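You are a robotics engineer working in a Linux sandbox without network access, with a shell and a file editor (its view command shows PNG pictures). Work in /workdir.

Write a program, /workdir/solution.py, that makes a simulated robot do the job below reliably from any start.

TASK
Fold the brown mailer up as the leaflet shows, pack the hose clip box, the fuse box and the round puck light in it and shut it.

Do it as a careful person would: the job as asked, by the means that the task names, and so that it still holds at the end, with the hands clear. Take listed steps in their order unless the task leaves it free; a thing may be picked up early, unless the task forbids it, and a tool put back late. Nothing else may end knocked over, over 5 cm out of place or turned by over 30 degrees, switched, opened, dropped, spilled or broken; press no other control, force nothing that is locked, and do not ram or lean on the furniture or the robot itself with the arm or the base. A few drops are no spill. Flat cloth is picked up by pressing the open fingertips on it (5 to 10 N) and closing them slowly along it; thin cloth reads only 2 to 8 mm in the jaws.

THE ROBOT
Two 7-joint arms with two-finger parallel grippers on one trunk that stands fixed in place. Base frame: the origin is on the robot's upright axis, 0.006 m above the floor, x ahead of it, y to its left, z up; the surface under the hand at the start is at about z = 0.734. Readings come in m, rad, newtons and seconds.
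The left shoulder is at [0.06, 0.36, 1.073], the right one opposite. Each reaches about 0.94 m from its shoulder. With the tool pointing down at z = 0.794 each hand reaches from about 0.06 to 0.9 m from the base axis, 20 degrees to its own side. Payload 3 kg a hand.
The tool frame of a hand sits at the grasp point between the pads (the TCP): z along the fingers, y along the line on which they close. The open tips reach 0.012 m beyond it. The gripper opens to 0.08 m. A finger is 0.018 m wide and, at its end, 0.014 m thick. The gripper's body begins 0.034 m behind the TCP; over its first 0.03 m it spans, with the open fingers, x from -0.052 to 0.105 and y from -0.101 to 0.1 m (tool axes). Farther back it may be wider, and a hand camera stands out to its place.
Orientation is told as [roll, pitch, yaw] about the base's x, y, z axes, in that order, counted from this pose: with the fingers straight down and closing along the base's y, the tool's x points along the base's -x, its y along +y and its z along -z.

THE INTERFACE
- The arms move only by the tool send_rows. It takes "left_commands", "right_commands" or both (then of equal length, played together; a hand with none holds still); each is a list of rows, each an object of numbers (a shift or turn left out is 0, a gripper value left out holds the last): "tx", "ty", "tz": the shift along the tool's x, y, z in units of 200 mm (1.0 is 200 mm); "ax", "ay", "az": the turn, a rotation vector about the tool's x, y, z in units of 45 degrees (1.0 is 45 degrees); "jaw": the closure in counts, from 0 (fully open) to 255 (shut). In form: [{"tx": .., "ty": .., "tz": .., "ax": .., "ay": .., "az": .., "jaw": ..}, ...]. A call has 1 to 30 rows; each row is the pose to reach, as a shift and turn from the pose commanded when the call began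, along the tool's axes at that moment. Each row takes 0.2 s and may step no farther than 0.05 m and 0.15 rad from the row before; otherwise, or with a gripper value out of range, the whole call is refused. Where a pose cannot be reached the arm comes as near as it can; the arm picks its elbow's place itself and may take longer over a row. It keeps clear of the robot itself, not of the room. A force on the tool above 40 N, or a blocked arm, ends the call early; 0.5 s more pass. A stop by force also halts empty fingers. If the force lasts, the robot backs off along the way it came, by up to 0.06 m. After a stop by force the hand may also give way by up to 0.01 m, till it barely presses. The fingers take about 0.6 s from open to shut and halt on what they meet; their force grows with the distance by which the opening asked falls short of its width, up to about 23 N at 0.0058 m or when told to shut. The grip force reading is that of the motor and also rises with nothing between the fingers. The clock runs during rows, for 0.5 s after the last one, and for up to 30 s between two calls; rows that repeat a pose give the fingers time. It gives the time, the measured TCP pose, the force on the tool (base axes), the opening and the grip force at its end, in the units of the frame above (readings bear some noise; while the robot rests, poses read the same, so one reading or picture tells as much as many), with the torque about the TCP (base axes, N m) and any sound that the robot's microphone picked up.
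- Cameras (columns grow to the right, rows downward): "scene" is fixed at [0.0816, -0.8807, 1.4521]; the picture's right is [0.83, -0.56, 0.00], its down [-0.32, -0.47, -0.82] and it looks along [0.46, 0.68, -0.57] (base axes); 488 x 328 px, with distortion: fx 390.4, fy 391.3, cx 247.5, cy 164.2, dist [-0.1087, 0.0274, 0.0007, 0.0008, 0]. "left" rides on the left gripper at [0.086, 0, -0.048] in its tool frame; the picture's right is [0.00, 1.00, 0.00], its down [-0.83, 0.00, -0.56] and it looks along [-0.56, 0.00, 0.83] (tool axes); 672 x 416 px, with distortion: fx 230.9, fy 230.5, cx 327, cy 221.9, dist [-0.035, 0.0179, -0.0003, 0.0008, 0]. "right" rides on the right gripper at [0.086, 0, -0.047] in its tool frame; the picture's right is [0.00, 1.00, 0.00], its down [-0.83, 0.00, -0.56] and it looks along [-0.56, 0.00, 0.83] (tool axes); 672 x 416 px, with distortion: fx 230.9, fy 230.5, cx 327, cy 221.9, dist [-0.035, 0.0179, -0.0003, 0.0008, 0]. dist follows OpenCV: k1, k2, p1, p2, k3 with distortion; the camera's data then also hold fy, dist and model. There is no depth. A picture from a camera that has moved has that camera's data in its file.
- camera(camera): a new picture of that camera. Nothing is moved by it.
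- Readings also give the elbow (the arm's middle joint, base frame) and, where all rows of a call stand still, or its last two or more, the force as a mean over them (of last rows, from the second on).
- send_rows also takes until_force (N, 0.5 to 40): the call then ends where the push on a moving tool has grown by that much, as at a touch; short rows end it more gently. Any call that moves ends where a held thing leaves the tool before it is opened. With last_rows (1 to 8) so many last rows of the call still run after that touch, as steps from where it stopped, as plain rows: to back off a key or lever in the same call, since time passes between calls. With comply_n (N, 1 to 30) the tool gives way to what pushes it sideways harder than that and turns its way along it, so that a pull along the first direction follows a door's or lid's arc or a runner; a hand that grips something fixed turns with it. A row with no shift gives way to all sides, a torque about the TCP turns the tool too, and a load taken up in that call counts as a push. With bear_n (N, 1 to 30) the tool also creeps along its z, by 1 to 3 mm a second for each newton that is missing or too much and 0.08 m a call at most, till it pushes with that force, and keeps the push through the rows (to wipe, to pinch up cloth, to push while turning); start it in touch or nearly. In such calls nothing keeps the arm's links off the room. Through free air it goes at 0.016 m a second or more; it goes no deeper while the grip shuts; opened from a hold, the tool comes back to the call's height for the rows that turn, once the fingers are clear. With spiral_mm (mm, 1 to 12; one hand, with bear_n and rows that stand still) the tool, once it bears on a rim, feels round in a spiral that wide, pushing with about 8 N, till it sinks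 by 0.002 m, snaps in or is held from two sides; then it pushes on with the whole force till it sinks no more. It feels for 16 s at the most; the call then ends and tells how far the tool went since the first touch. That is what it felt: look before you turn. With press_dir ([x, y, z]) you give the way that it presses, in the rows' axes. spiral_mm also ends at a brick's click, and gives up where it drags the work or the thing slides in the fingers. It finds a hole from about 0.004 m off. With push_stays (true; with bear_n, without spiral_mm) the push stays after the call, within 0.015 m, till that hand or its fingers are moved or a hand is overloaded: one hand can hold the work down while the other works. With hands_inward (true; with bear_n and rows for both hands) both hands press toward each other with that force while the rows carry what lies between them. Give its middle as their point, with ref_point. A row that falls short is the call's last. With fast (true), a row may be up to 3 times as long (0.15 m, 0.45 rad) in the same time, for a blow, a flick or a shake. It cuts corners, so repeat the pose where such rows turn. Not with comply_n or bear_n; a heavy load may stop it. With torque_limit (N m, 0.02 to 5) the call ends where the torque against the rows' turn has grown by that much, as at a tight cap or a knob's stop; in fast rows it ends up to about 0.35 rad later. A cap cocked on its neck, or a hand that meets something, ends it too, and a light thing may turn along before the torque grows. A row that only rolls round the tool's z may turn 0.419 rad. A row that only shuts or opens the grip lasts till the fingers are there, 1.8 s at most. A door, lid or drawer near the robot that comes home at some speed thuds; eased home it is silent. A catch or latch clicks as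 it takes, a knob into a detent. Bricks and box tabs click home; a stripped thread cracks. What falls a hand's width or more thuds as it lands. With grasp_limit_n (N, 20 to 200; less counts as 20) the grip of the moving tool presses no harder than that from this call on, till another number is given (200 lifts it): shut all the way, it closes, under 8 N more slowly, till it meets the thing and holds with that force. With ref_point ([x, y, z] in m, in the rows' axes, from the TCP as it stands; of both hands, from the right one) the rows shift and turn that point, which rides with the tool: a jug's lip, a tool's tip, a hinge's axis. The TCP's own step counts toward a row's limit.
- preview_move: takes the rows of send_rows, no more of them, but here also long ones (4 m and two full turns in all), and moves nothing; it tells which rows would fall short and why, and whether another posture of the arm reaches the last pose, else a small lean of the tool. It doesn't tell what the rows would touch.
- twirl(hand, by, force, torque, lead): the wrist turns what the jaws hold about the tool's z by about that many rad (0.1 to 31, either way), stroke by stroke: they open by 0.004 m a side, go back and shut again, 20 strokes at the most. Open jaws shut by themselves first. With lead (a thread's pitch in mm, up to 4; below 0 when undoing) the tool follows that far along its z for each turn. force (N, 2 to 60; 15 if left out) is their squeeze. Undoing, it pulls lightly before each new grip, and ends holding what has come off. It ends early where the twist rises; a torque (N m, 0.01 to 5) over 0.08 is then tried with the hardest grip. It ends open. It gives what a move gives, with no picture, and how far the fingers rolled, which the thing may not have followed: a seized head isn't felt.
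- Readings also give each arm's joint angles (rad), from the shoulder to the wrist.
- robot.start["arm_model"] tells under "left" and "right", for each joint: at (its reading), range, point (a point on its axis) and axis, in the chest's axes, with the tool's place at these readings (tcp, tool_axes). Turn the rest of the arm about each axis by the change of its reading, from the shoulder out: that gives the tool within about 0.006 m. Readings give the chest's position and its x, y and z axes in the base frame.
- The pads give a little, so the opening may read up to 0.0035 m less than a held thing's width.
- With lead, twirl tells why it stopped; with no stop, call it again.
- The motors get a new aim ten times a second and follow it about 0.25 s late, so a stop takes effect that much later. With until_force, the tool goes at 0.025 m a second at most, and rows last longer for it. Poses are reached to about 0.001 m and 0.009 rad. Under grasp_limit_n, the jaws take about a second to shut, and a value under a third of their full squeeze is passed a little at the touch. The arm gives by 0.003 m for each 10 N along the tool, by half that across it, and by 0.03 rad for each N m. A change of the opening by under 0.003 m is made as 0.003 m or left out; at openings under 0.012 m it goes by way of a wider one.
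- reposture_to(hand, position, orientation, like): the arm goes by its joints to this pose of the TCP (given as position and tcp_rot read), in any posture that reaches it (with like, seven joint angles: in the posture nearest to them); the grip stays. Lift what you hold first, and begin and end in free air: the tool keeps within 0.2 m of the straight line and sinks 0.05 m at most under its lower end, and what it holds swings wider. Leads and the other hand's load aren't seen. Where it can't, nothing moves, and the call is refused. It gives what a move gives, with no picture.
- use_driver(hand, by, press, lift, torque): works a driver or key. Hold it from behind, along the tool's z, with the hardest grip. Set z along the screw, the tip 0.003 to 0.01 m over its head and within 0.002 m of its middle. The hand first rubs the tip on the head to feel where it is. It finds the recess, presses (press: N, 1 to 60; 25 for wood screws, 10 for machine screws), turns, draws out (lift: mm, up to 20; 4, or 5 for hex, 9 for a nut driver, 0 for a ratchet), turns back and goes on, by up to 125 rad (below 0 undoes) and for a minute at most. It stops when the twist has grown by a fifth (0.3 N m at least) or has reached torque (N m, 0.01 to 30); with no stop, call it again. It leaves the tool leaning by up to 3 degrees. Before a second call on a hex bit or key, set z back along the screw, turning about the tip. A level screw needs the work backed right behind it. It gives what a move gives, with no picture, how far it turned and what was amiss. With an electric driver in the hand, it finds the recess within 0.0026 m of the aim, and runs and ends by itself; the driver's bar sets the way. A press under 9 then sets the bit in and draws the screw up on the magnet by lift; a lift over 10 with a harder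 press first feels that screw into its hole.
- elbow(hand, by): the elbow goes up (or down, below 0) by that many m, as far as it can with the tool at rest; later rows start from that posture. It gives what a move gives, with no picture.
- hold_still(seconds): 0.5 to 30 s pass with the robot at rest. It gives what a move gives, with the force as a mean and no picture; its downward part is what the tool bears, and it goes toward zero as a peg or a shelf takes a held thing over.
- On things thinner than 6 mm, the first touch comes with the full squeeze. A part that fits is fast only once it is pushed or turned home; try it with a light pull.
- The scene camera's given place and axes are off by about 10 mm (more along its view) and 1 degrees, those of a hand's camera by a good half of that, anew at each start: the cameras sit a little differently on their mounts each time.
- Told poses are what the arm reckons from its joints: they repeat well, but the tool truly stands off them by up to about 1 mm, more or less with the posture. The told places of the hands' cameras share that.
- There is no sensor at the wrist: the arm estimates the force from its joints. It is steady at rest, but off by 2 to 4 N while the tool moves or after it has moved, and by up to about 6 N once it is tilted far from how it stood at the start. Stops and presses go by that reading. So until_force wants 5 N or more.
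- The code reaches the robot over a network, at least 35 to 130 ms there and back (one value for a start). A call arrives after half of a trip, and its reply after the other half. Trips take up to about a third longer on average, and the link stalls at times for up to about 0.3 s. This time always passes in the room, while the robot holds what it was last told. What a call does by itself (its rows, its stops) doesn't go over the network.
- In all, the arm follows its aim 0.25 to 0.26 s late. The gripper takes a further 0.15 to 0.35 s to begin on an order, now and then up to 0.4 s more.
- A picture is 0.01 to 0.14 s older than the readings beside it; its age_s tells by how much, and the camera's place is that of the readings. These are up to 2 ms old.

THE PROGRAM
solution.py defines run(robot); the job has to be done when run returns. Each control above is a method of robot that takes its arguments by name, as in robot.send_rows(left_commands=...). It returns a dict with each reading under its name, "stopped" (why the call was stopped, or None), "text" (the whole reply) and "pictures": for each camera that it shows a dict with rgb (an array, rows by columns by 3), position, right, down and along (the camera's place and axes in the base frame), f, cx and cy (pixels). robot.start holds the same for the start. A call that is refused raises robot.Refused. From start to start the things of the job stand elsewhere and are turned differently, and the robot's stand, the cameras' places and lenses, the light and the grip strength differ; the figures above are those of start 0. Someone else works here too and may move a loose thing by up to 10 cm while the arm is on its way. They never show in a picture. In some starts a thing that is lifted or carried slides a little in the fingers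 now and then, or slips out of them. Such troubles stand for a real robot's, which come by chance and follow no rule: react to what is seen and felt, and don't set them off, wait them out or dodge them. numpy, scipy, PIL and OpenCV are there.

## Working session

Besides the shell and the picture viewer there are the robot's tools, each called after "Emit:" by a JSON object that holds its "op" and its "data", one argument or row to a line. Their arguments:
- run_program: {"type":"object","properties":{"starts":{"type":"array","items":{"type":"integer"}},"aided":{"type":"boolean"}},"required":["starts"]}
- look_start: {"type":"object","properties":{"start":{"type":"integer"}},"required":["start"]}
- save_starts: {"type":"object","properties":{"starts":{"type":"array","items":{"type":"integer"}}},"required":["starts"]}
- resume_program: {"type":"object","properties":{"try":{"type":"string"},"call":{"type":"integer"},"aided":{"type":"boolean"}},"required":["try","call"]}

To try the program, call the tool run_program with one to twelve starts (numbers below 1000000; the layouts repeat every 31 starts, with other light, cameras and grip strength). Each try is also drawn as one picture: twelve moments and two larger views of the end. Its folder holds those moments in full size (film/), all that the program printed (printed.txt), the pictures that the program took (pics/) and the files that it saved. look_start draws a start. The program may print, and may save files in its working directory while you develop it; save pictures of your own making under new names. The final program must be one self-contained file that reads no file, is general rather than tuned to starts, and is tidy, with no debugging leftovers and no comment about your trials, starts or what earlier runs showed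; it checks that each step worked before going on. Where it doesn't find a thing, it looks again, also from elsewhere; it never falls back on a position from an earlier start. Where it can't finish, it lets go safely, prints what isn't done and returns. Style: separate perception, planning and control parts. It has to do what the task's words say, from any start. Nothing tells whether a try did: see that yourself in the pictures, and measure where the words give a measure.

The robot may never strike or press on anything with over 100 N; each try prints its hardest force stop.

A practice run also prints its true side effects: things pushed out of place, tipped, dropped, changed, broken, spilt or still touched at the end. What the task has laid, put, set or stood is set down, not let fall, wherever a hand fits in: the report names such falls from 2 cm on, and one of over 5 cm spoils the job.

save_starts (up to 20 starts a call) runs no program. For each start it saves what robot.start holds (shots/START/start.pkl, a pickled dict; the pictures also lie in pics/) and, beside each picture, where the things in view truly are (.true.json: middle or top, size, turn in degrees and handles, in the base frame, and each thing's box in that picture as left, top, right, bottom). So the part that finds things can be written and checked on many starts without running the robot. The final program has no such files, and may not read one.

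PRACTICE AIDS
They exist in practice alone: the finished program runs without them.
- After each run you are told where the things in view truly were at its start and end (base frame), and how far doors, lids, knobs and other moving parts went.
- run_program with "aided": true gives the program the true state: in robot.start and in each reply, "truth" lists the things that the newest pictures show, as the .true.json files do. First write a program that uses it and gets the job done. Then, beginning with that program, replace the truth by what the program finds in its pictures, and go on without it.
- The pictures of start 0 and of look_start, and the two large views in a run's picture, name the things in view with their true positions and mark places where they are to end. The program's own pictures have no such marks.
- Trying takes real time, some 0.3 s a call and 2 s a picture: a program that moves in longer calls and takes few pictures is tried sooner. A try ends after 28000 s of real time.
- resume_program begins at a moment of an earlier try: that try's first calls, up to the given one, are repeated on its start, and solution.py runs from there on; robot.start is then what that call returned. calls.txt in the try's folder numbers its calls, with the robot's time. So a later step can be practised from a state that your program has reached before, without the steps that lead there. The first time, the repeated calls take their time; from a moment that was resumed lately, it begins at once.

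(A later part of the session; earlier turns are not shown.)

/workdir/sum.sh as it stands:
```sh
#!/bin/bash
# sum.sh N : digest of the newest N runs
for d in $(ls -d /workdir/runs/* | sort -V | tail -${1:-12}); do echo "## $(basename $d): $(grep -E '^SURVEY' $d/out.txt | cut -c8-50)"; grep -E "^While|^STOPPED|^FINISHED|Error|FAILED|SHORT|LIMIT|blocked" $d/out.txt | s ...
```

```bash
cd /workdir && ./sum.sh 8
```

```text
## 071_start312: [536.6 -95.1  26. ] 740.3 |M 2 0 0 y0| [ 1.
[514] withdraw+12.travel L(-55 -168 249.8) F(-0 0 -0) g44.9 |M -34 -75 0 y91| left hand SHORT: row 5 (row 5: the arm would meet the other arm; short by 0.009 m and 0.0 ra
While withdrawing: a hand fell short of its aim
[515] withdraw+10.rise L(-55 -169 249.6) F(-0 0 -0) g44.9 |M -34 -75 0 y91| left hand SHORT: row 1 (row 1: the arm would meet the other arm; short by 0.006 m and 0.0 rad)
[516] withdraw+12.travel L(-55 -169 249.6) F(-0 0 -0) g44.9 |M -34 -75 0 y91| left hand SHORT: row 2 (row 2: the arm would meet the other arm; short by 0.023 m and 0.0 ra
While withdrawing: a hand fell short of its aim
[517] withdraw+10.rise L(-55 -169 249.6) F(-0 0 -0) g44.9 |M -34 -75 0 y91| left hand SHORT: row 1 (row 1: the arm would meet the other arm; short by 0.006 m and 0.0 rad)
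[518] withdraw+12.travel L(-55 -169 249.6) F(0 0 -0) g44.9 |M -34 -75 0 y91| left hand SHORT: row 2 (row 2: the arm would meet the other arm; short by 0.023 m and 0.0 rad
While withdrawing: a hand fell short of its aim
## 071_start315: [426.8 -82.2 -22.2] 735.6 |M 0 0 -0 y0| [  
While making room: the grip missed the fuse box
[509] withdraw+12.travel L(-25 -151 268.0) F(-2 -1 -0) g44.7 |M -4 -56 -0 y93| left hand SHORT: row 6 (row 6: the arm would meet the other arm; short by 0.018 m and 0.0 r
While withdrawing: a hand fell short of its aim
[510] withdraw+10.rise L(-26 -151 268.9) F(-3 -1 0) g44.7 |M -4 -56 -0 y93| left hand SHORT: row 1 (row 1: the arm would meet the other arm; short by 0.005 m and 0.0 rad)
[511] withdraw+12.travel L(-26 -151 268.8) F(-3 -1 0) g44.7 |M -4 -56 -0 y93| left hand SHORT: row 2 (row 2: the arm would meet the other arm; short by 0.024 m and 0.0 ra
While withdrawing: a hand fell short of its aim
[512] withdraw+10.rise L(-26 -151 268.8) F(-3 -1 0) g44.7 |M -4 -56 -0 y93| left hand SHORT: row 1 (row 1: the arm would meet the other arm; short by 0.006 m and 0.0 rad)
[513] withdraw+12.travel L(-26 -151 268.8) F(-3 -1 0) g44.7 |M -4 -56 -0 y93| left hand SHORT: row 2 (row 2: the arm would meet the other arm; short by 0.024 m and 0.0 ra
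## 071_start317: [451.7  47.4 -31.9] 746.1 |M -0 1 -1 y-0| [
[352] roll_up+3.find_table R(-31 -307 12.2) F(2 -0 -0) g65.3 |M -1 -1 -1 y0| stopped in row 10 (right hand): LIMIT 40 N
FINISHED
## 071_start319: [540.9 -21.1  28.5] 732.2 |M -0 1 -1 y-0| [
FINISHED
## 071_start321: [628.2  99.5 -99.6] 740.7 |M -1 1 -0 y-0| [
FINISHED
## 071_start322: [485.6 153.5   7.9] 750.1 |M 0 -1 -1 y0| [ 
  [238] SEE2 FAILED [509.2  39.9  -0.2] |M -24 21 44 y-7 t43| 103/0.39 B=68(62)
  [241] SEE2 FAILED [509.2  39.9  -0.2] |M -24 21 44 y-7 t43| 73/0.30 B=68(62)
  [244] SEE2 FAILED [509.2  39.9  -0.2] |M -24 21 44 y-7 t43| 64/0.23 B=68(62)
STOPPED lost sight of the mailer
## 071_start325: [ 388.7 -155.7   23.8] 742.4 |M -1 -0 -1 y0
[498] withdraw+10.rise L(-42 -195 133.7) F(-0 1 -0) g44.6 |M -22 -100 -1 y93| left hand SHORT: row 1 (row 1: the arm would meet the other arm; short by 0.006 m and 0.0 ra
[499] withdraw+12.travel L(-42 -195 133.7) F(-1 1 -0) g44.6 |M -22 -100 -1 y93| left hand SHORT: row 1 (row 1: the arm would meet the other arm; short by 0.016 m and 0.0 
While withdrawing: a hand fell short of its aim
[500] withdraw+10.rise L(-42 -195 133.7) F(-0 1 -0) g44.6 |M -22 -100 -1 y93| left hand SHORT: row 1 (row 1: the arm would meet the other arm; short by 0.006 m and 0.0 ra
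[501] withdraw+12.travel L(-42 -195 133.7) F(-0 1 -0) g44.6 |M -22 -100 -1 y93| left hand SHORT: row 1 (row 1: the arm would meet the other arm; short by 0.016 m and 0.0 
While withdrawing: a hand fell short of its aim
[502] withdraw+10.rise L(-42 -195 133.7) F(-0 1 -0) g44.6 |M -22 -100 -1 y93| left hand SHORT: row 1 (row 1: the arm would meet the other arm; short by 0.006 m and 0.0 ra
[503] withdraw+12.travel L(-42 -195 133.7) F(-1 1 -0) g44.6 |M -22 -100 -1 y93| left hand SHORT: row 1 (row 1: the arm would meet the other arm; short by 0.016 m and 0.0 
## 071_start326: [544.9  13.8 -12.9] 731.6 |M -1 0 -0 y-0| [
While trying to pack the round puck light: the round puck light is not to be seen
While trying to pack the round puck light: the round puck light is not to be seen
STOPPED could not pack the round puck light
```

```bash
cd /workdir && wc -l src/*.py
```

```text
  165 src/a_geometry.py
  338 src/b_perception.py
  398 src/c_planning.py
  195 src/d_control.py
  527 src/e_job.py
 1623 total
```

```bash
cd /workdir && cat src/e_job.py
```

```text
# ======================================================================================================
# The job: each step is looked at, done, and looked at again
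# ======================================================================================================

TRIES = 4
EAR_IN = 76  # an ear that is bent less bars the side wall
# creases: the angles that the step aims at; done: whether what was last seen and heard is good enough.
Step = namedtuple("Step", "name site act creases done")
# way: the base-frame poses by which the hand has come since it took the thing.
Load = namedtuple("Load", "hand thing way")


def attempt(name, act):
    """Act; tell whether it went as planned."""
    try:
        act()
    except Setback as setback:
        print(f"While trying to {name}: {setback}")
        return False
    return True


class Job:
    def __init__(self, robot):
        self.link, self.scene = Link(robot), Scene()
        self.views = []  # the latest look from above
        self.load = None  # the thing last picked up

    def steps(self):
        steps = [
            Step("raise the front wall", FRONT_SITE, self.raise_front_wall, {"front wall": 85},
                 lambda: self.bent("front wall", 72)),
            Step("ease the tuck's crease", BACK_SITE, self.ease_tuck, {"tuck": 20}, lambda: self.bent("tuck", 13)),
            Step("raise the back wall", BACK_SITE, self.raise_back_wall, {"back wall": 86, "lid": 0, "tuck": 21},
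                 lambda: self.bent("back wall", 62)),
        ]
        for side, back in ((LEFT, 66), (RIGHT, 88)):
            ears = {f"{side} back ear": 88, f"{side} front ear": 88}
            walls = {f"{side} outer wall": 90, f"{side} wall top": 89, f"{side} inner wall": 91}
            steps += [
                Step(f"fold in the {side} ears", SIDE_SITE[side], partial(self.fold_ears, side), {**ears, "back wall": back},
                     lambda ears=ears: all(self.bent(ear, EAR_IN) for ear in ears)),
                Step("set the back wall upright", SIDE_SITE[side], partial(self.nudge_back_wall, side), {"back wall": 86},
                     lambda: self.bent("back wall", 80)),
                Step(f"roll in the {side} wall", SIDE_SITE[side], partial(self.roll_side, side, walls), walls,
                     lambda side=side: side in self.scene.latched and self.bent(f"{side} outer wall", 82)),
            ]
        steps += [Step(f"pack the {thing.name}", BOX_SITE, partial(self.pack, thing), {}, partial(self.is_packed, thing))
                  for thing in THINGS]
        steps += [Step(f"fold the {side} wing", BOX_SITE, partial(self.fold_wing, side), {f"{side} wing": 92, "tuck": 14},
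                       partial(self.bent, f"{side} wing", 84)) for side in HANDS]
        return steps + [
            Step("fold the tuck", SHUT_SITE, self.fold_tuck, {"tuck": 52}, lambda: self.bent("tuck", 40)),
            Step("shut the lid", SHUT_SITE, self.shut_lid, {"lid": 90, "tuck": 90}, lambda: self.bent("lid", 86)),
        ]

    def bent(self, crease, least):
        return self.scene.mailer[crease] >= least

    def perform(self, step):
        for _ in range(TRIES):
            if step.done():
                return
            self.bring_to(step.site)
            self.look(step.creases, likely=attempt(step.name, step.act))
        if not step.done():
            raise Setback(f"could not {step.name}")

    # ---- Hands ----

    def hands(self, worker=LEFT):
        """The working hand and its helper, in the mailer's frame."""
        frame = Frame.of(self.scene.mailer)
        return [Hand(self.link, side, frame, mirrored=worker == RIGHT) for side in (worker, OTHER[worker])]

    def table_hand(self, side):
        """A hand in the base frame, with heights counted from the table."""
        return Hand(self.link, side, Frame(z=self.scene.mailer["z"] if self.scene.mailer else TABLE_HEIGHT))

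    def move_pair(self, x, y, apart_by, yaw, lean):
        """Both hands at cruising height, on either side of a point and turned alike."""
        x, y = np.clip(x, 440, 660), np.clip(y, -100, 100)
        self.link.play({side: self.table_hand(side).cruise_path(Pose((x, y + s * apart_by / 2), attitude(s * yaw, lean), OPEN))
                        for side, s in SIGN.items()}, rest=2)
        for side in HANDS:
            self.link.settle(side)

    def standby_pose(self, side):
        s = SIGN[side]
        extra = np.clip(s * self.scene.mailer["y"], -120, 200) if self.scene.mailer else 0
        return Pose((520, s * (310 + extra), CRUISE), attitude(-50 * s, -10), OPEN)

    def stand_by(self):
        """Both hands from over the mailer to their own sides, with the elbows out."""
        self.link.play({side: [self.table_hand(side).to_base(self.standby_pose(side))] for side in HANDS})
        for side in HANDS:
            self.link.swing_elbow(side)

    def withdraw(self):
        """Let go and take the hands up and aside, the higher one first."""
        if self.load and self.holds_load():
            attempt(f"put the {self.load.thing.name} back", self.put_back)
        self.load = None
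        for hand in 3 * sorted(map(self.table_hand, HANDS), key=lambda hand: -hand.pose.place[2]):
            try:
                if hand.pose.place[2] < CRUISE - 30:
                    if 1.5 < hand.pose.gap < 20:
                        hand.set_gap(45)
                    hand.rise(12, 6)
                    clear = Pose((*hand.aim.place[:2], max(150, hand.aim.place[2])))
                    hand.travel(clear, hand.from_base(hand.overhead(hand.aim._replace(gap=None))), step=30)
                    hand.approach(self.standby_pose(hand.side))
            except Setback as setback:
                print(f"While withdrawing: {setback}")

    # ---- Looking ----

    def view(self, side):
        return self.link.view(side, self.scene.mounts[side])

    def view_pair(self, *pose):
        self.move_pair(*pose)
        return [self.view(side) for side in HANDS]

    def survey(self):
        """Find the blank, feel the table's height, and work out how the cameras sit and where there is room."""
        self.link.play({side: [Pose(vec(*self.link.aim[side].place[:2], TABLE_HEIGHT + CRUISE))] for side in HANDS})
        for x in (500, 560, 450, 500):
            views = self.view_pair(x, 0, 560, 0, 15) + self.view_pair(x, 0, 560, 0, -20)
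            if not self.scene.find_blank(views):
                continue
            hub = spread_over([place_of(self.scene.mailer)], [HUB])[0, 0]
            self.stand_by()
            hand = self.table_hand(LEFT if hub[1] > 0 else RIGHT)
            hand.approach(Pose((*hub, 35), attitude(-45 * SIGN[hand.side]), 0))
            self.scene.mailer["z"] += hand.feel_level(40) - CARD
            self.withdraw()
            for pose in ((440, -160, 0), (400, -90, 0), (300, 0, -25)):
                views += self.view_pair(min(hub[0], 560), hub[1], *pose)
            if self.scene.calibrate(views, self.scene.mailer, 0.1):
                self.scene.table, self.views = Table(views, self.scene.mailer), views[-2:]
                return
        raise Setback("could not find the flat mailer")

    def look(self, hoped=None, likely=False):
        """Take the hands off and find the mailer from above."""
        self.withdraw()
        x, y, _ = place_of(self.scene.mailer)
        # An ear that still sticks out shows against the table only from behind and above its own side.
        side_views = self.view_pair(x + 130, y, 380, -90, 0) if any("ear" in crease for crease in hoped or ()) else []
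        x = min(560, x + (-50 if self.bent("back wall", 45) else 50))
        for pose in ((x, y, 300, 0, -25), (x, y, 440, -70, 0), (500, 0, 560, 0, -20)):
            self.views = self.view_pair(*pose)
            if self.scene.locate_mailer(self.views + side_views, hoped, likely):
                return
        raise Setback("lost sight of the mailer")

    def confirm(self, side):
        """See with a hand that stands by that the mailer still lies where it was."""
        known = self.scene.mailer
        found = self.scene.locate_mailer([self.view(side)])
        seen, self.scene.mailer = self.scene.mailer, known
        if found and apart(known, seen) > 8:
            raise Setback("the mailer has moved")

    def things_on_table(self):
        seen = {thing: self.scene.locate_thing(thing, self.views) for thing in THINGS}
        return {thing: state for thing, state in seen.items() if state and not self.in_box(state)}

    def in_box(self, state):
        u, v, _ = Frame.of(self.scene.mailer).inward(Frame.of(state).origin)
        return abs(u) < 55 and abs(v) < 90

    def is_packed(self, thing):
        state = self.scene.locate_thing(thing, self.views, CARD)
        return bool(state) and self.in_box(state)

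    def search(self, thing):
        state = self.scene.locate_thing(thing, self.views)
        for pose in ((480, 0, 800, 0, -25), (560, 0, 700, 0, 0), (560, 0, 400, -90, 0)):
            state = state or self.scene.locate_thing(thing, self.view_pair(*pose))
        if not state:
            raise Setback(f"the {thing.name} is not to be seen")
        return state

    # ---- Holding and moving the mailer ----

    def pin(self, helper, pose):
        """Press the flat card on the table."""
        helper.approach(pose._replace(place=vec(*pose.place) + (0, 0, 30)))
        helper.creep(pose)
        helper.feel_level()
        helper.bear_down(20)
        self.confirm(OTHER[helper.side])

    def grip_card(self, helper, above, path):
        helper.approach(*above)
        helper.creep(*path)
        helper.set_gap(0, grasp_limit_n=200)
        if not 1.5 < helper.pose.gap < 6:
            raise Setback("the grip missed the card")
        self.confirm(OTHER[helper.side])

    def grip_front_wall(self, helper, v=78, lean=-20):
        """The hand leans along the wall, because pads set square to the card's edge can snag on it."""
        bend = min(self.scene.mailer["front wall"], 90)
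        above = FrontWall.grip(bend, v, lean, 42)
        self.grip_card(helper, [Pose((-90, v - lean, 135), above.axes, 50), above], [FrontWall.grip(bend, v, lean)])
        helper.follow([FrontWall.grip(90, v, lean)], 2)

    def bring_to(self, site):
        """Slide the mailer to where the step can be done, after setting aside what lies in the way."""
        table, slack = self.scene.table, 15
        for _ in range(14):
            mailer = self.scene.mailer
            present = place_of(mailer)
            goal = present if self.bent("back wall", 60) and self.bent("lid", 15) else site.choose(table, present, slack)
            route = present[None] if goal is present else plan_slide(table, mailer, goal)
            zone = zone_of(mailer, route, site)
            clearance = Table.distances(~zone)
            in_the_way = [thing for thing, state in self.things_on_table().items()
                          if Table.read(clearance, rim(thing.solids(state)[0], 10)).min() < 12]
            self.stand_by()
            try:
                if in_the_way:
                    self.set_aside(in_the_way[0], zone, SITES[SITES.index(site):])
                elif goal is present:
                    return
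                else:
                    slack *= 1.6
                    (self.slide_by_wall if self.bent("front wall", 60) else self.slide_flat)(route)
            except Setback as setback:
                print(f"While making room: {setback}")
            self.look()
        raise Setback("the mailer did not get to its place")

    def slide_flat(self, route):
        """Steer the blank by its edges, with the fingertips just clear of the table."""
        hands, paths = list(map(self.table_hand, HANDS)), notch_paths(route)
        for hand in hands:
            start = paths[hand.side][0]
            hand.approach(start._replace(place=start.place + (0, 0, 30)))
            hand.creep(Pose(start.place + (0, 0, 4)))
            if Table.read(self.scene.table.inside, start.place[None]) > 20:
                hand.find_table()
            hand.follow([start], 1)
        if self.link.play({hand.side: list(map(hand.to_base, paths[hand.side])) for hand in hands}, 10, doubts=1, until_force=9):
            raise Setback("the blank caught on something")

    def slide_by_wall(self, route):
        turning = abs(route[-1, 2] - route[0, 2]) > 30 or route[0, 2] > 45
        side = LEFT if turning or route[:, 1].mean() > 0 else RIGHT
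        hand = self.hands(side)[0]
        self.grip_front_wall(hand, 25, 12)
        grip = hand.aim._replace(gap=None)
        path = [Hand(self.link, side, Frame(*place, self.scene.mailer["z"]), side == RIGHT).to_base(grip) for place in route]
        if self.link.play({side: path}, 10):
            raise Setback("the mailer slipped from the fingers")
        hand.frame = Frame(*route[-1], self.scene.mailer["z"])
        hand.set_gap(45)
        hand.travel(Pose(hand.aim.place + (0, 0, 50)), Pose(hand.aim.place + (-30, 0, 80)), step=20)

    # ---- Folding the box ----

    def raise_front_wall(self):
        worker, helper = self.hands(LEFT if self.scene.mailer["y"] < 25 else RIGHT)
        self.pin(helper, FrontWall.HOLD)
        worker.approach(Pose((-150, 170, 260), attitude(-45), OPEN), FrontWall.at(0, 77, rise=110), FrontWall.at(0, 77, rise=30))
        worker.creep(FrontWall.at(0, 77, rise=5))
        worker.find_table()
        if not self.bent("front wall", 15):
            worker.follow([FrontWall.at(0, 61.5)], 1.2)
            worker.follow(FrontWall.lift() + [FrontWall.at(40, 80)], 4)
        worker.follow([FrontWall.at(8, 80, 92), FrontWall.at(0, 70, 92, 2)], 30)
        worker.follow(FrontWall.overfold(), 10)
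        self.link.wait(6)
        worker.follow(FrontWall.leave(), 15)

    def ease_tuck(self):
        worker, helper = self.hands()
        self.pin(helper, BackWall.HOLD_LID)
        worker.travel(Pose((250, 240, 150), attitude(-90), 0), BackWall.at((328, 80), 150), BackWall.tuck_edge(0, 71, 30))
        worker.creep(BackWall.tuck_edge(0, 71, 5))
        worker.find_table()
        worker.follow([BackWall.tuck_edge(0, 57)], 1.5)
        worker.follow([BackWall.tuck_edge(a, 57) for a in range(3, 52, 3)] + [BackWall.tuck_edge(40, 80)], 4)
        worker.travel(Pose((300, 200, 150)), Pose((200, 260, 200)))

    def raise_back_wall(self):
        worker, helper = self.hands()
        self.pin(helper, BackWall.HOLD_SIDE)
        worker.travel(Pose((250, 240, 280), attitude(-90), 0), BackWall.at((326, 100), 100), BackWall.at((326, 30)))
        worker.creep(BackWall.at((324, 1.5)))
        worker.follow(BackWall.take_up(), 3)
        worker.follow(BackWall.raise_up(), 12)
        worker.follow([BackWall.over(135, 235, gap) for gap in range(10, 81, 10)], 3)
        worker.follow(BackWall.slide_down(), 8)
        worker.follow([BackWall.over(a, 54) for a in (140, 144, 149)], 3)
        self.link.wait(6)
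        worker.follow([Pose((120, 20, 70)), Pose((200, 20, 150))], 15)

    def nudge_back_wall(self, side):
        worker, helper = self.hands(side)
        self.grip_front_wall(self.hands(helper.side)[0])
        helper.bear_down(15)
        behind = BackWall.nudge(self.scene.mailer["back wall"] - 10)
        worker.approach(behind)
        worker.follow([BackWall.nudge(80, 0.6), BackWall.nudge(93, 1), BackWall.nudge(70)], 12)
        worker.travel(Pose((190, 40, 300)))

    def lead_round(self, worker, name, pose_at, top):
        """Take a flap between the fingers from its free end, bend it to the top angle and let the crease set."""
        first = np.interp(self.scene.mailer[name], (0, 40, 90), (-19, 30, 80))
        start, outward = pose_at(first), turn(2, max(first, 0))
        worker.approach(start._replace(place=start.place + outward @ (-30, 90, 80)), Pose(start.place + outward @ (0, 50, 10)))
        worker.creep(start)
        worker.follow([pose_at(a) for a in np.arange(top, first, -10)[::-1]], 12)
        self.link.wait(5)
        worker.follow([pose_at(a) for a in np.linspace(top - 20, 80, 5)], 15)

    def fold_ears(self, side):
        worker, helper = self.hands(side)
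        self.grip_front_wall(self.hands(helper.side)[0])
        helper.bear_down(15)
        if not self.bent(f"{side} back ear", EAR_IN):
            # Until one side is latched, the push on the ear tips the back wall outward.
            back = self.scene.mailer["back wall"]
            tipped = [88] * 3 if self.scene.latched else [back - 2, min(back, 76), min(back, 66)]
            self.lead_round(worker, f"{side} back ear", lambda a: back_ear(a, np.interp(a, (0, 90, 150), tipped)), 150)
            worker.rise(40)
            worker.travel(Pose((-20, 130, 110), attitude(), 0))
        else:
            worker.approach(Pose((-60, 170, 110), attitude(), 0))
        if not self.bent(f"{side} front ear", EAR_IN):
            start = front_ear(-25)
            worker.travel(Pose(start.place + (0, 0, 40)))
            worker.creep(start)
            worker.follow([front_ear(a) for a in (*range(-20, 91, 10), *range(92, 153, 10))], 12)
            self.link.wait(5)
            worker.follow([front_ear(a) for a in (140, 120, 100, 92, 90, 75)], 15)

    def roll_side(self, side, walls):
        worker, helper = self.hands(side)
        self.grip_front_wall(self.hands(helper.side)[0])
        helper.bear_down(15)
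        if self.bent(f"{side} outer wall", 82):
            worker.approach(SideWall.astride(50, 97, 110))
            worker.creep(SideWall.astride(50, 97, 46))
        else:
            self.roll_up(worker)
        if self.latch(worker):
            squared = ("front wall", "back wall", f"{side} front ear", f"{side} back ear")
            self.scene.latched.add(side)
            self.scene.mailer.update(walls, **dict.fromkeys(squared, 89.5))
        worker.set_gap(44)
        worker.rise(70)
        worker.travel(Pose((-30, 220, 170)))

    def roll_up(self, worker):
        worker.approach(SideWall.at((259, 30)))
        worker.creep(SideWall.at((259, 5)))
        worker.find_table()
        if not self.bent(f"{worker.side} inner wall", 12):
            worker.follow([SideWall.edge(0, 67)], 1.5)
            worker.follow([SideWall.edge(a, 67 + a / 25) for a in range(3, 49, 3)], 4)
            worker.follow([SideWall.at(point) for point in ((240, 42), (254, 25), (254, 1))], 12)
        worker.follow([SideWall.edge(a, 69, -8) for a in range(8, 71, 6)], 8)
        worker.follow([SideWall.face(0, 8, a, along) for a, along in ((70, 60), (80, 58), (92, 57), (96, 52))], 6)
        worker.follow(SideWall.roll(), 12)
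        worker.creep(*SideWall.turn_down(), force=20)
        worker.follow([SideWall.astride(gap, z=43) for gap in (26, 20, 14)], 40, rest=3)

    def latch(self, worker):
        """Square the wall's top under the palm, squeeze the tabs over their slots and press till they click."""
        def square():
            worker.follow([SideWall.astride(38, 99)], 40, rest=3)
            worker.bear(28, 25)

        def squeeze():
            worker.follow([SideWall.astride(gap) for gap in (26, 18, 12, 0)], 40, rest=3)
            worker.set_gap(9.6, 5)
            worker.bear(22, 12)
            worker.set_gap(34)
            worker.bear(26, 12)

        before = self.link.clicks
        for press, lift in 6 * ((square, 13), (squeeze, 16)):
            worker.rise(lift if attempt("latch the wall", press) else 5)
            if self.link.clicks >= before + 2:
                return True
        return False

    # ---- Packing ----

    def pick(self, thing, state):
        """Take a thing off the table; gives the hand, a little above where the thing lay."""
        hand = self.table_hand(LEFT if state["y"] > self.scene.mailer["y"] else RIGHT)
        neighbours = [place_of(seen)[:2] for other, seen in self.things_on_table().items() if other != thing]
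        yaw = grip_yaw(headroom(self.scene.table, self.scene.mailer), thing, state, neighbours, hand.side)
        hover = Pose((state["x"], state["y"], 120), attitude(yaw), OPEN)
        hand.approach(hover)
        state = self.scene.locate_thing(thing, [self.view(hand.side)])
        if not state or np.linalg.norm(place_of(state)[:2] - hover.place[:2]) > 15:
            raise Setback(f"the {thing.name} is no longer where it was")
        axes = attitude(yaw if thing.round else yaw + wrap(state["yaw"] - yaw, 180)) @ CARRY
        hand.travel(Pose((state["x"], state["y"], 45), axes, thing.width + 24))
        hand.creep(Pose((state["x"], state["y"], TIP + GRIP_HEIGHT)), force=8)
        hand.set_gap(0, 1, grasp_limit_n=20)
        self.load = Load(hand, thing, [])
        if not self.holds_load():
            hand.set_gap(OPEN)
            raise Setback(f"the grip missed the {thing.name}")
        return hand

    def holds_load(self):
        return -8 < self.load.hand.pose.gap - self.load.thing.width < 3

    def carry(self, hand, *path):
        for pose in path:
            self.load.way.append(self.link.aim[hand.side]._replace(gap=None))
            hand.follow([pose], 20, rest=1)
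            if not self.holds_load():
                raise Setback(f"the {self.load.thing.name} slipped from the fingers")

    def set_down(self, pose):
        hand, thing, _ = self.load
        hand.probe(pose)
        hand.set_gap(thing.width + 24)

    def put_back(self):
        hand, _, way = self.load
        origin, *others = map(hand.from_base, way or [self.link.aim[hand.side]])
        for pose in others[::-1]:
            hand.follow([pose], 20)
        self.set_down(origin)

    def set_aside(self, thing, zone, sites):
        """Move a thing out of the zone, and clear of where the later steps will be done."""
        table, mailer, things = self.scene.table, self.scene.mailer, self.things_on_table()
        for site in sites:
            zone = zone | zone_of(mailer, site.choose(table)[None], site)
        hand = self.pick(thing, things.pop(thing))
        start = hand.aim.place
        spot = parking_place(table, zone, start[:2], [place_of(state)[:2] for state in things.values()], hand.side)
        via = detour(headroom(table, mailer), start[:2], spot)
        self.carry(hand, *(Pose((*point, start[2] + 23)) for point in (start[:2], via, spot)))
        self.set_down(Pose((*spot, start[2] + 0.5)))

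    def pack(self, thing):
        state = self.search(thing)
        self.stand_by()
        picker = self.pick(thing, state)
        origin = picker.aim.place[:2]
        hand, slot = Hand(self.link, picker.side, Frame.of(self.scene.mailer)), slot_pose(thing)
        gate = Pose((-40, 250 * SIGN[hand.side], 105), attitude() @ CARRY)
        via = detour(headroom(self.scene.table, self.scene.mailer), origin, hand.to_base(gate).place[:2])
        self.carry(picker, Pose((*origin, 50)), Pose((*via, 70)))
        self.carry(hand, gate)
        self.confirm(OTHER[hand.side])
        seat = None if thing.round else seat_in_hand(thing, self.view(hand.side), self.link.pose(hand.side))
        if seat and (abs(seat["shift"] - 2) > 9 or seat["drop"] > 7 or abs(seat["tilt"]) > 12):
            raise Setback(f"the {thing.name} has slid in the fingers")
        above = vec(slot.place[0] - 8, 0.9 * slot.place[1], 110)
        self.carry(hand, Pose(above, slot.axes))
        self.link.settle(hand.side)
        if hand.probe(slot) and hand.pose.place[2] > slot.place[2] + 40:
            raise Setback("the way into the mailer is barred")
        hand.follow([Pose(hand.aim.place - (0, 2 * np.sign(SLOTS[thing][1]), 0), gap=thing.width + 7)], 5, rest=3)
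        hand.travel(Pose(above + (-5, 0, 20), attitude() @ CARRY), step=15)
        hand.travel(Pose(above + (-40, 0, 60)))

    # ---- Shutting ----

    def fold_wing(self, side):
        worker, helper = self.hands(side)
        axes = attitude(-90, 0, -28)
        self.grip_card(self.hands(helper.side)[0], [Pose((40, 200, 280), axes, 60), Pose((55, 130, 250))],
                       [Pose((55, 73, 226)), Pose((68, 73, 226), gap=30)])
        helper.bear_down(11)
        self.lead_round(worker, f"{side} wing", wing, 162)
        worker.travel(Pose(wing(80).place + (-45, 0, 20)), Pose((-40, 250, 240)))

    def fold_tuck(self):
        worker = self.hands()[1]
        now = self.scene.mailer["tuck"]
        worker.approach(Lid.palm(now, 25))
        worker.follow([Lid.palm(now, 3)] + [Lid.palm(a) for a in np.arange(now + 4, 41, 4)], 4)
        worker.follow([Lid.palm(a) for a in range(45, 106, 10)], 10)
        worker.follow([Lid.palm(a) for a in range(95, 44, -10)] + [Lid.palm(50, 60)], 15)

    def shut_lid(self):
        helper, worker = self.hands()
        lid, tuck = np.clip(self.scene.mailer["lid"], 0, 58), self.scene.mailer["tuck"]
        helper.approach(Lid.backstop(245, 115))
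        worker.approach(Lid.front_tip(lid, tuck, rise=30))
        self.confirm(worker.side)
        worker.creep(Lid.front_tip(lid, tuck), *Lid.swing(lid), force=20)
        helper.travel(Lid.backstop(110), Lid.backstop(85), step=20)
        helper.follow([Lid.backstop(65.8)], 3)
        lid = max(lid, 50)
        try:
            worker.creep(*(Lid.front_tip(lid, tuck) for tuck in (85, 95, 105, 113)), force=20)
            worker.creep(*(Lid.both_tips(a, 113) for a in (55, 60, 65) if a > lid), Lid.both_tips(71, 110), force=20)
            worker.follow([Lid.rear_tip(71, lean, gap) for lean, gap in ((24, 48), (16, 54), (8, 58))], 3, rest=2)
        except Setback:
            worker.set_gap(OPEN)
            raise
        finally:
            helper.travel(Lid.backstop(200, 100))
        worker.follow([Lid.rear_tip(80, 3), Lid.rear_tip(88, -3), Lid.rear_tip(91, -3)], 3, until_force=15)
        worker.bear(12)
        self.link.wait(6)
        worker.rise(40)


def run(robot):
    job = Job(robot)
    steps = job.steps()
    try:
        job.survey()
        while steps:
            job.perform(steps[0])
            steps.pop(0)
        print("The mailer is folded, packed and shut.")
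    except Setback as setback:
        print(f"Stopped: {setback}. Not done: {', '.join(step.name for step in steps)}.")
    job.withdraw()
```

```bash
cd /workdir && cat src/d_control.py
```

```text
# ======================================================================================================
# Control: waypoints to rows
# ======================================================================================================

ELBOW_SWING = 0.8  # rad


class Setback(Exception):
    """Something did not go as planned."""


class Link:
    """The robot's interface, in mm and with poses in the base frame."""

    def __init__(self, robot):
        self.robot, self.reply = robot, robot.start
        self.aim = {side: self.pose(side) for side in HANDS}
        self.clicks = 0

    def pose(self, side):
        axes = Rotation.from_euler("xyz", self.reply[f"{side}_tcp_rot"]).as_matrix() @ FINGERS_DOWN
        return Pose(1000 * vec(*self.reply[f"{side}_position"]), axes, 1000 * self.reply[f"{side}_finger_gap"])

    def take(self, reply):
        self.reply = reply
        self.clicks += str(reply.get("heard", "")).count("click")

    def settle(self, side):
        """Count further moves from where the hand is measured to be."""
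        self.aim[side] = self.pose(side)

    def view(self, side, mount):
        return View(side, self.robot.camera(camera=side)["pictures"][side], mount, finger_solids(self.pose(side)))

    def wait(self, seconds):
        self.take(self.robot.hold_still(seconds=seconds))

    def swing_elbow(self, side):
        """Swing the elbow out, which keeps the wrists apart when the hands work side by side."""
        joints = self.reply[f"{side}_joint angles"]
        x, y = self.pose(side).place[:2] - SHOULDER[side]
        swing = -SIGN[side] * math.atan2(y, x) - ELBOW_SWING
        if abs(joints[0] - swing) < 0.15:
            return
        try:
            self.take(self.robot.reposture_to(
                hand=side, position=list(self.reply[f"{side}_position"]), orientation=list(self.reply[f"{side}_tcp_rot"]),
                like=[swing, float(joints[1]), ELBOW_SWING, *map(float, joints[3:])]))
            self.settle(side)
        except self.robot.Refused:
            pass

    def _steps(self, paths, step):
        """Cut the hands' paths, leg by leg together, into poses a row apart."""
        last, steps = {side: self.aim[side] for side in paths}, {side: [] for side in paths}
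        for leg in zip(*paths.values()):
            ends = {side: Pose(last[side].place if end.place is None else end.place,
                               last[side].axes if end.axes is None else end.axes, end.gap) for side, end in zip(paths, leg)}
            turns = {side: Rotation.from_matrix(last[side].axes.T @ ends[side].axes).as_rotvec() for side in paths}
            count = max(max(np.linalg.norm(ends[side].place - last[side].place) / step,
                            np.linalg.norm(turns[side]) / 0.14, 1) for side in paths)
            for side, part in itertools.product(paths, np.linspace(0, 1, math.ceil(count) + 1)[1:]):
                place = last[side].place + part * (ends[side].place - last[side].place)
                axes = last[side].axes @ Rotation.from_rotvec(part * turns[side]).as_matrix()
                steps[side].append(Pose(place, axes, ends[side].gap))
            last = ends
        return steps

    def _row(self, side, pose):
        start = self.aim[side]
        shift = (pose.place - start.place) @ start.axes / 200
        twist = Rotation.from_matrix(start.axes.T @ pose.axes).as_rotvec() / math.radians(45)
        row = dict(zip(("tx", "ty", "tz", "ax", "ay", "az"), map(float, (*shift, *twist))))
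        return row if pose.gap is None else {**row, "jaw": float(np.clip(255 * (1 - pose.gap / OPEN), 0, 255))}

    def play(self, paths, step=40, rest=0, doubts=0, resumes=3, **options):
        """Follow the paths at step mm a row. With until_force, tells whether a touch ended them; since the force
        is only an estimate, so many touches as doubts says are tried again first."""
        steps = {side: poses + poses[-1:] * rest for side, poses in self._steps(paths, step).items()}
        for first in range(0, len(next(iter(steps.values()))), 30):
            batch = {side: poses[first:first + 30] for side, poses in steps.items()}
            rows = {f"{side}_commands": [self._row(side, pose) for pose in poses] for side, poses in batch.items()}
            try:
                self.take(self.robot.send_rows(**rows, **options))
            except self.robot.Refused as refusal:
                raise Setback(f"a move was refused: {refusal}") from refusal
            stopped = self.reply["stopped"] or ""
            astray = any(np.linalg.norm(self.pose(side).place - poses[-1].place) > 20 for side, poses in batch.items())
            for side, poses in batch.items():
                self.aim[side] = self.pose(side) if stopped or astray else poses[-1]
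            touch = "until_force" in options and "force on the tool" in stopped
            if touch and not doubts:
                return True
            if touch or resumes > 0 and ("near the other arm" in stopped or "held thing" in stopped):
                row = re.search(r"row (\d+)", stopped)
                remainder = {side: poses[first + int(row[1] if row else 1) - 1:] for side, poses in steps.items()}
                return self.play(remainder, 0.7 * step, 0, doubts - touch, resumes - 1, **options)
            if stopped or astray:
                raise Setback(stopped or "a hand fell short of its aim")
        return False


class Hand:
    """One hand, led in a frame on the table. Mirrored, the right hand follows paths planned for the left."""

    def __init__(self, link, side, frame, mirrored=False):
        self.link, self.side, self.frame = link, side, frame
        self.flip = MIRROR if mirrored else np.eye(3)
        self.level = 0  # by how much the table is felt to lie higher, where the hand works

    def to_base(self, pose):
        place = None if pose.place is None else self.frame.outward(self.flip @ pose.place + (0, 0, self.level))
        return Pose(place, None if pose.axes is None else self.frame.axes @ self.flip @ pose.axes @ self.flip, pose.gap)

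    def from_base(self, pose):
        place = self.flip @ self.frame.inward(pose.place) - (0, 0, self.level)
        return Pose(place, self.flip @ self.frame.axes.T @ pose.axes @ self.flip, pose.gap)

    @property
    def pose(self):
        return self.from_base(self.link.pose(self.side))

    @property
    def aim(self):
        return self.from_base(self.link.aim[self.side])

    def follow(self, path, step, **options):
        return self.link.play({self.side: [self.to_base(pose) for pose in path]}, step, **options)

    def travel(self, *path, step=40):
        """Move through free air."""
        self.follow(path, step, rest=1)
        self.link.settle(self.side)

    def overhead(self, pose):
        """The base-frame pose at cruising height above this one, or as near as the arm reaches."""
        above = self.to_base(pose._replace(place=(*pose.place[:2], CRUISE)))
        out = above.place[:2] - SHOULDER[self.side]
        above.place[:2] -= out * max(0, 1 - CRUISE_REACH / np.linalg.norm(out))
        return above

    def cruise_path(self, pose):
        """Base-frame waypoints at cruising height to above the pose, turning the way the wrist can."""
        def yaw(axes):
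            middle = -82 * SIGN[self.side]
            return middle + wrap(math.degrees(math.atan2(-axes[1, 0], -axes[0, 0])) - middle)
        start, end = self.link.aim[self.side], self.overhead(pose)
        halfway = vec(*(0.7 * start.place + 0.3 * end.place)[:2], end.place[2])
        return [Pose(halfway, attitude((yaw(start.axes) + yaw(end.axes)) / 2), pose.gap), end]

    def approach(self, *path):
        """From cruising height, come down from straight above the first waypoint."""
        self.travel(*map(self.from_base, self.cruise_path(path[0])), *path)

    def rise(self, height, step=15):
        self.follow([Pose(self.aim.place + (0, 0, height))], step)
        self.link.settle(self.side)

    def probe(self, *path, force=8):
        """Move slowly; tells whether something was in the way."""
        return self.follow(path, 5, doubts=1, until_force=force)

    def creep(self, *path, force=10):
        """Move slowly where nothing should be in the way."""
        if self.probe(*path, force=force):
            raise Setback(f"the {self.side} hand met something")

    def set_gap(self, gap, rest=4, **options):
        self.follow([Pose(gap=gap)], 1, rest=rest, **options)

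    def bear(self, force, rest=10, **options):
        """Press along the tool. A hard push begins as a light one, which lands softly."""
        if force > 20:
            self.follow([Pose()], 1, rest=3, bear_n=10)
        self.follow([Pose()], 1, rest=rest, bear_n=force, **options)
        self.link.settle(self.side)

    def bear_down(self, force):
        """Keep pressing straight down while the other hand works."""
        self.bear(force, push_stays=True, press_dir=[float(part) for part in -self.link.aim[self.side].axes[2]])

    def feel_level(self, depth=14):
        """Go down till the fingertips touch, and give the height of their lowest corner."""
        if not self.follow([Pose(self.aim.place - (0, 0, depth))], 0.7, until_force=5):
            raise Setback(f"the {self.side} hand felt no table")
        place, axes, gap = self.pose
        return place[2] + axes[2, 2] * TIP - abs(axes[2, :2]) @ (9, gap / 2 + FINGER)

    def find_table(self):
        level = self.feel_level()
        if level > 2:
            raise Setback(f"the {self.side} hand touched down above the table")
        self.level += level
```

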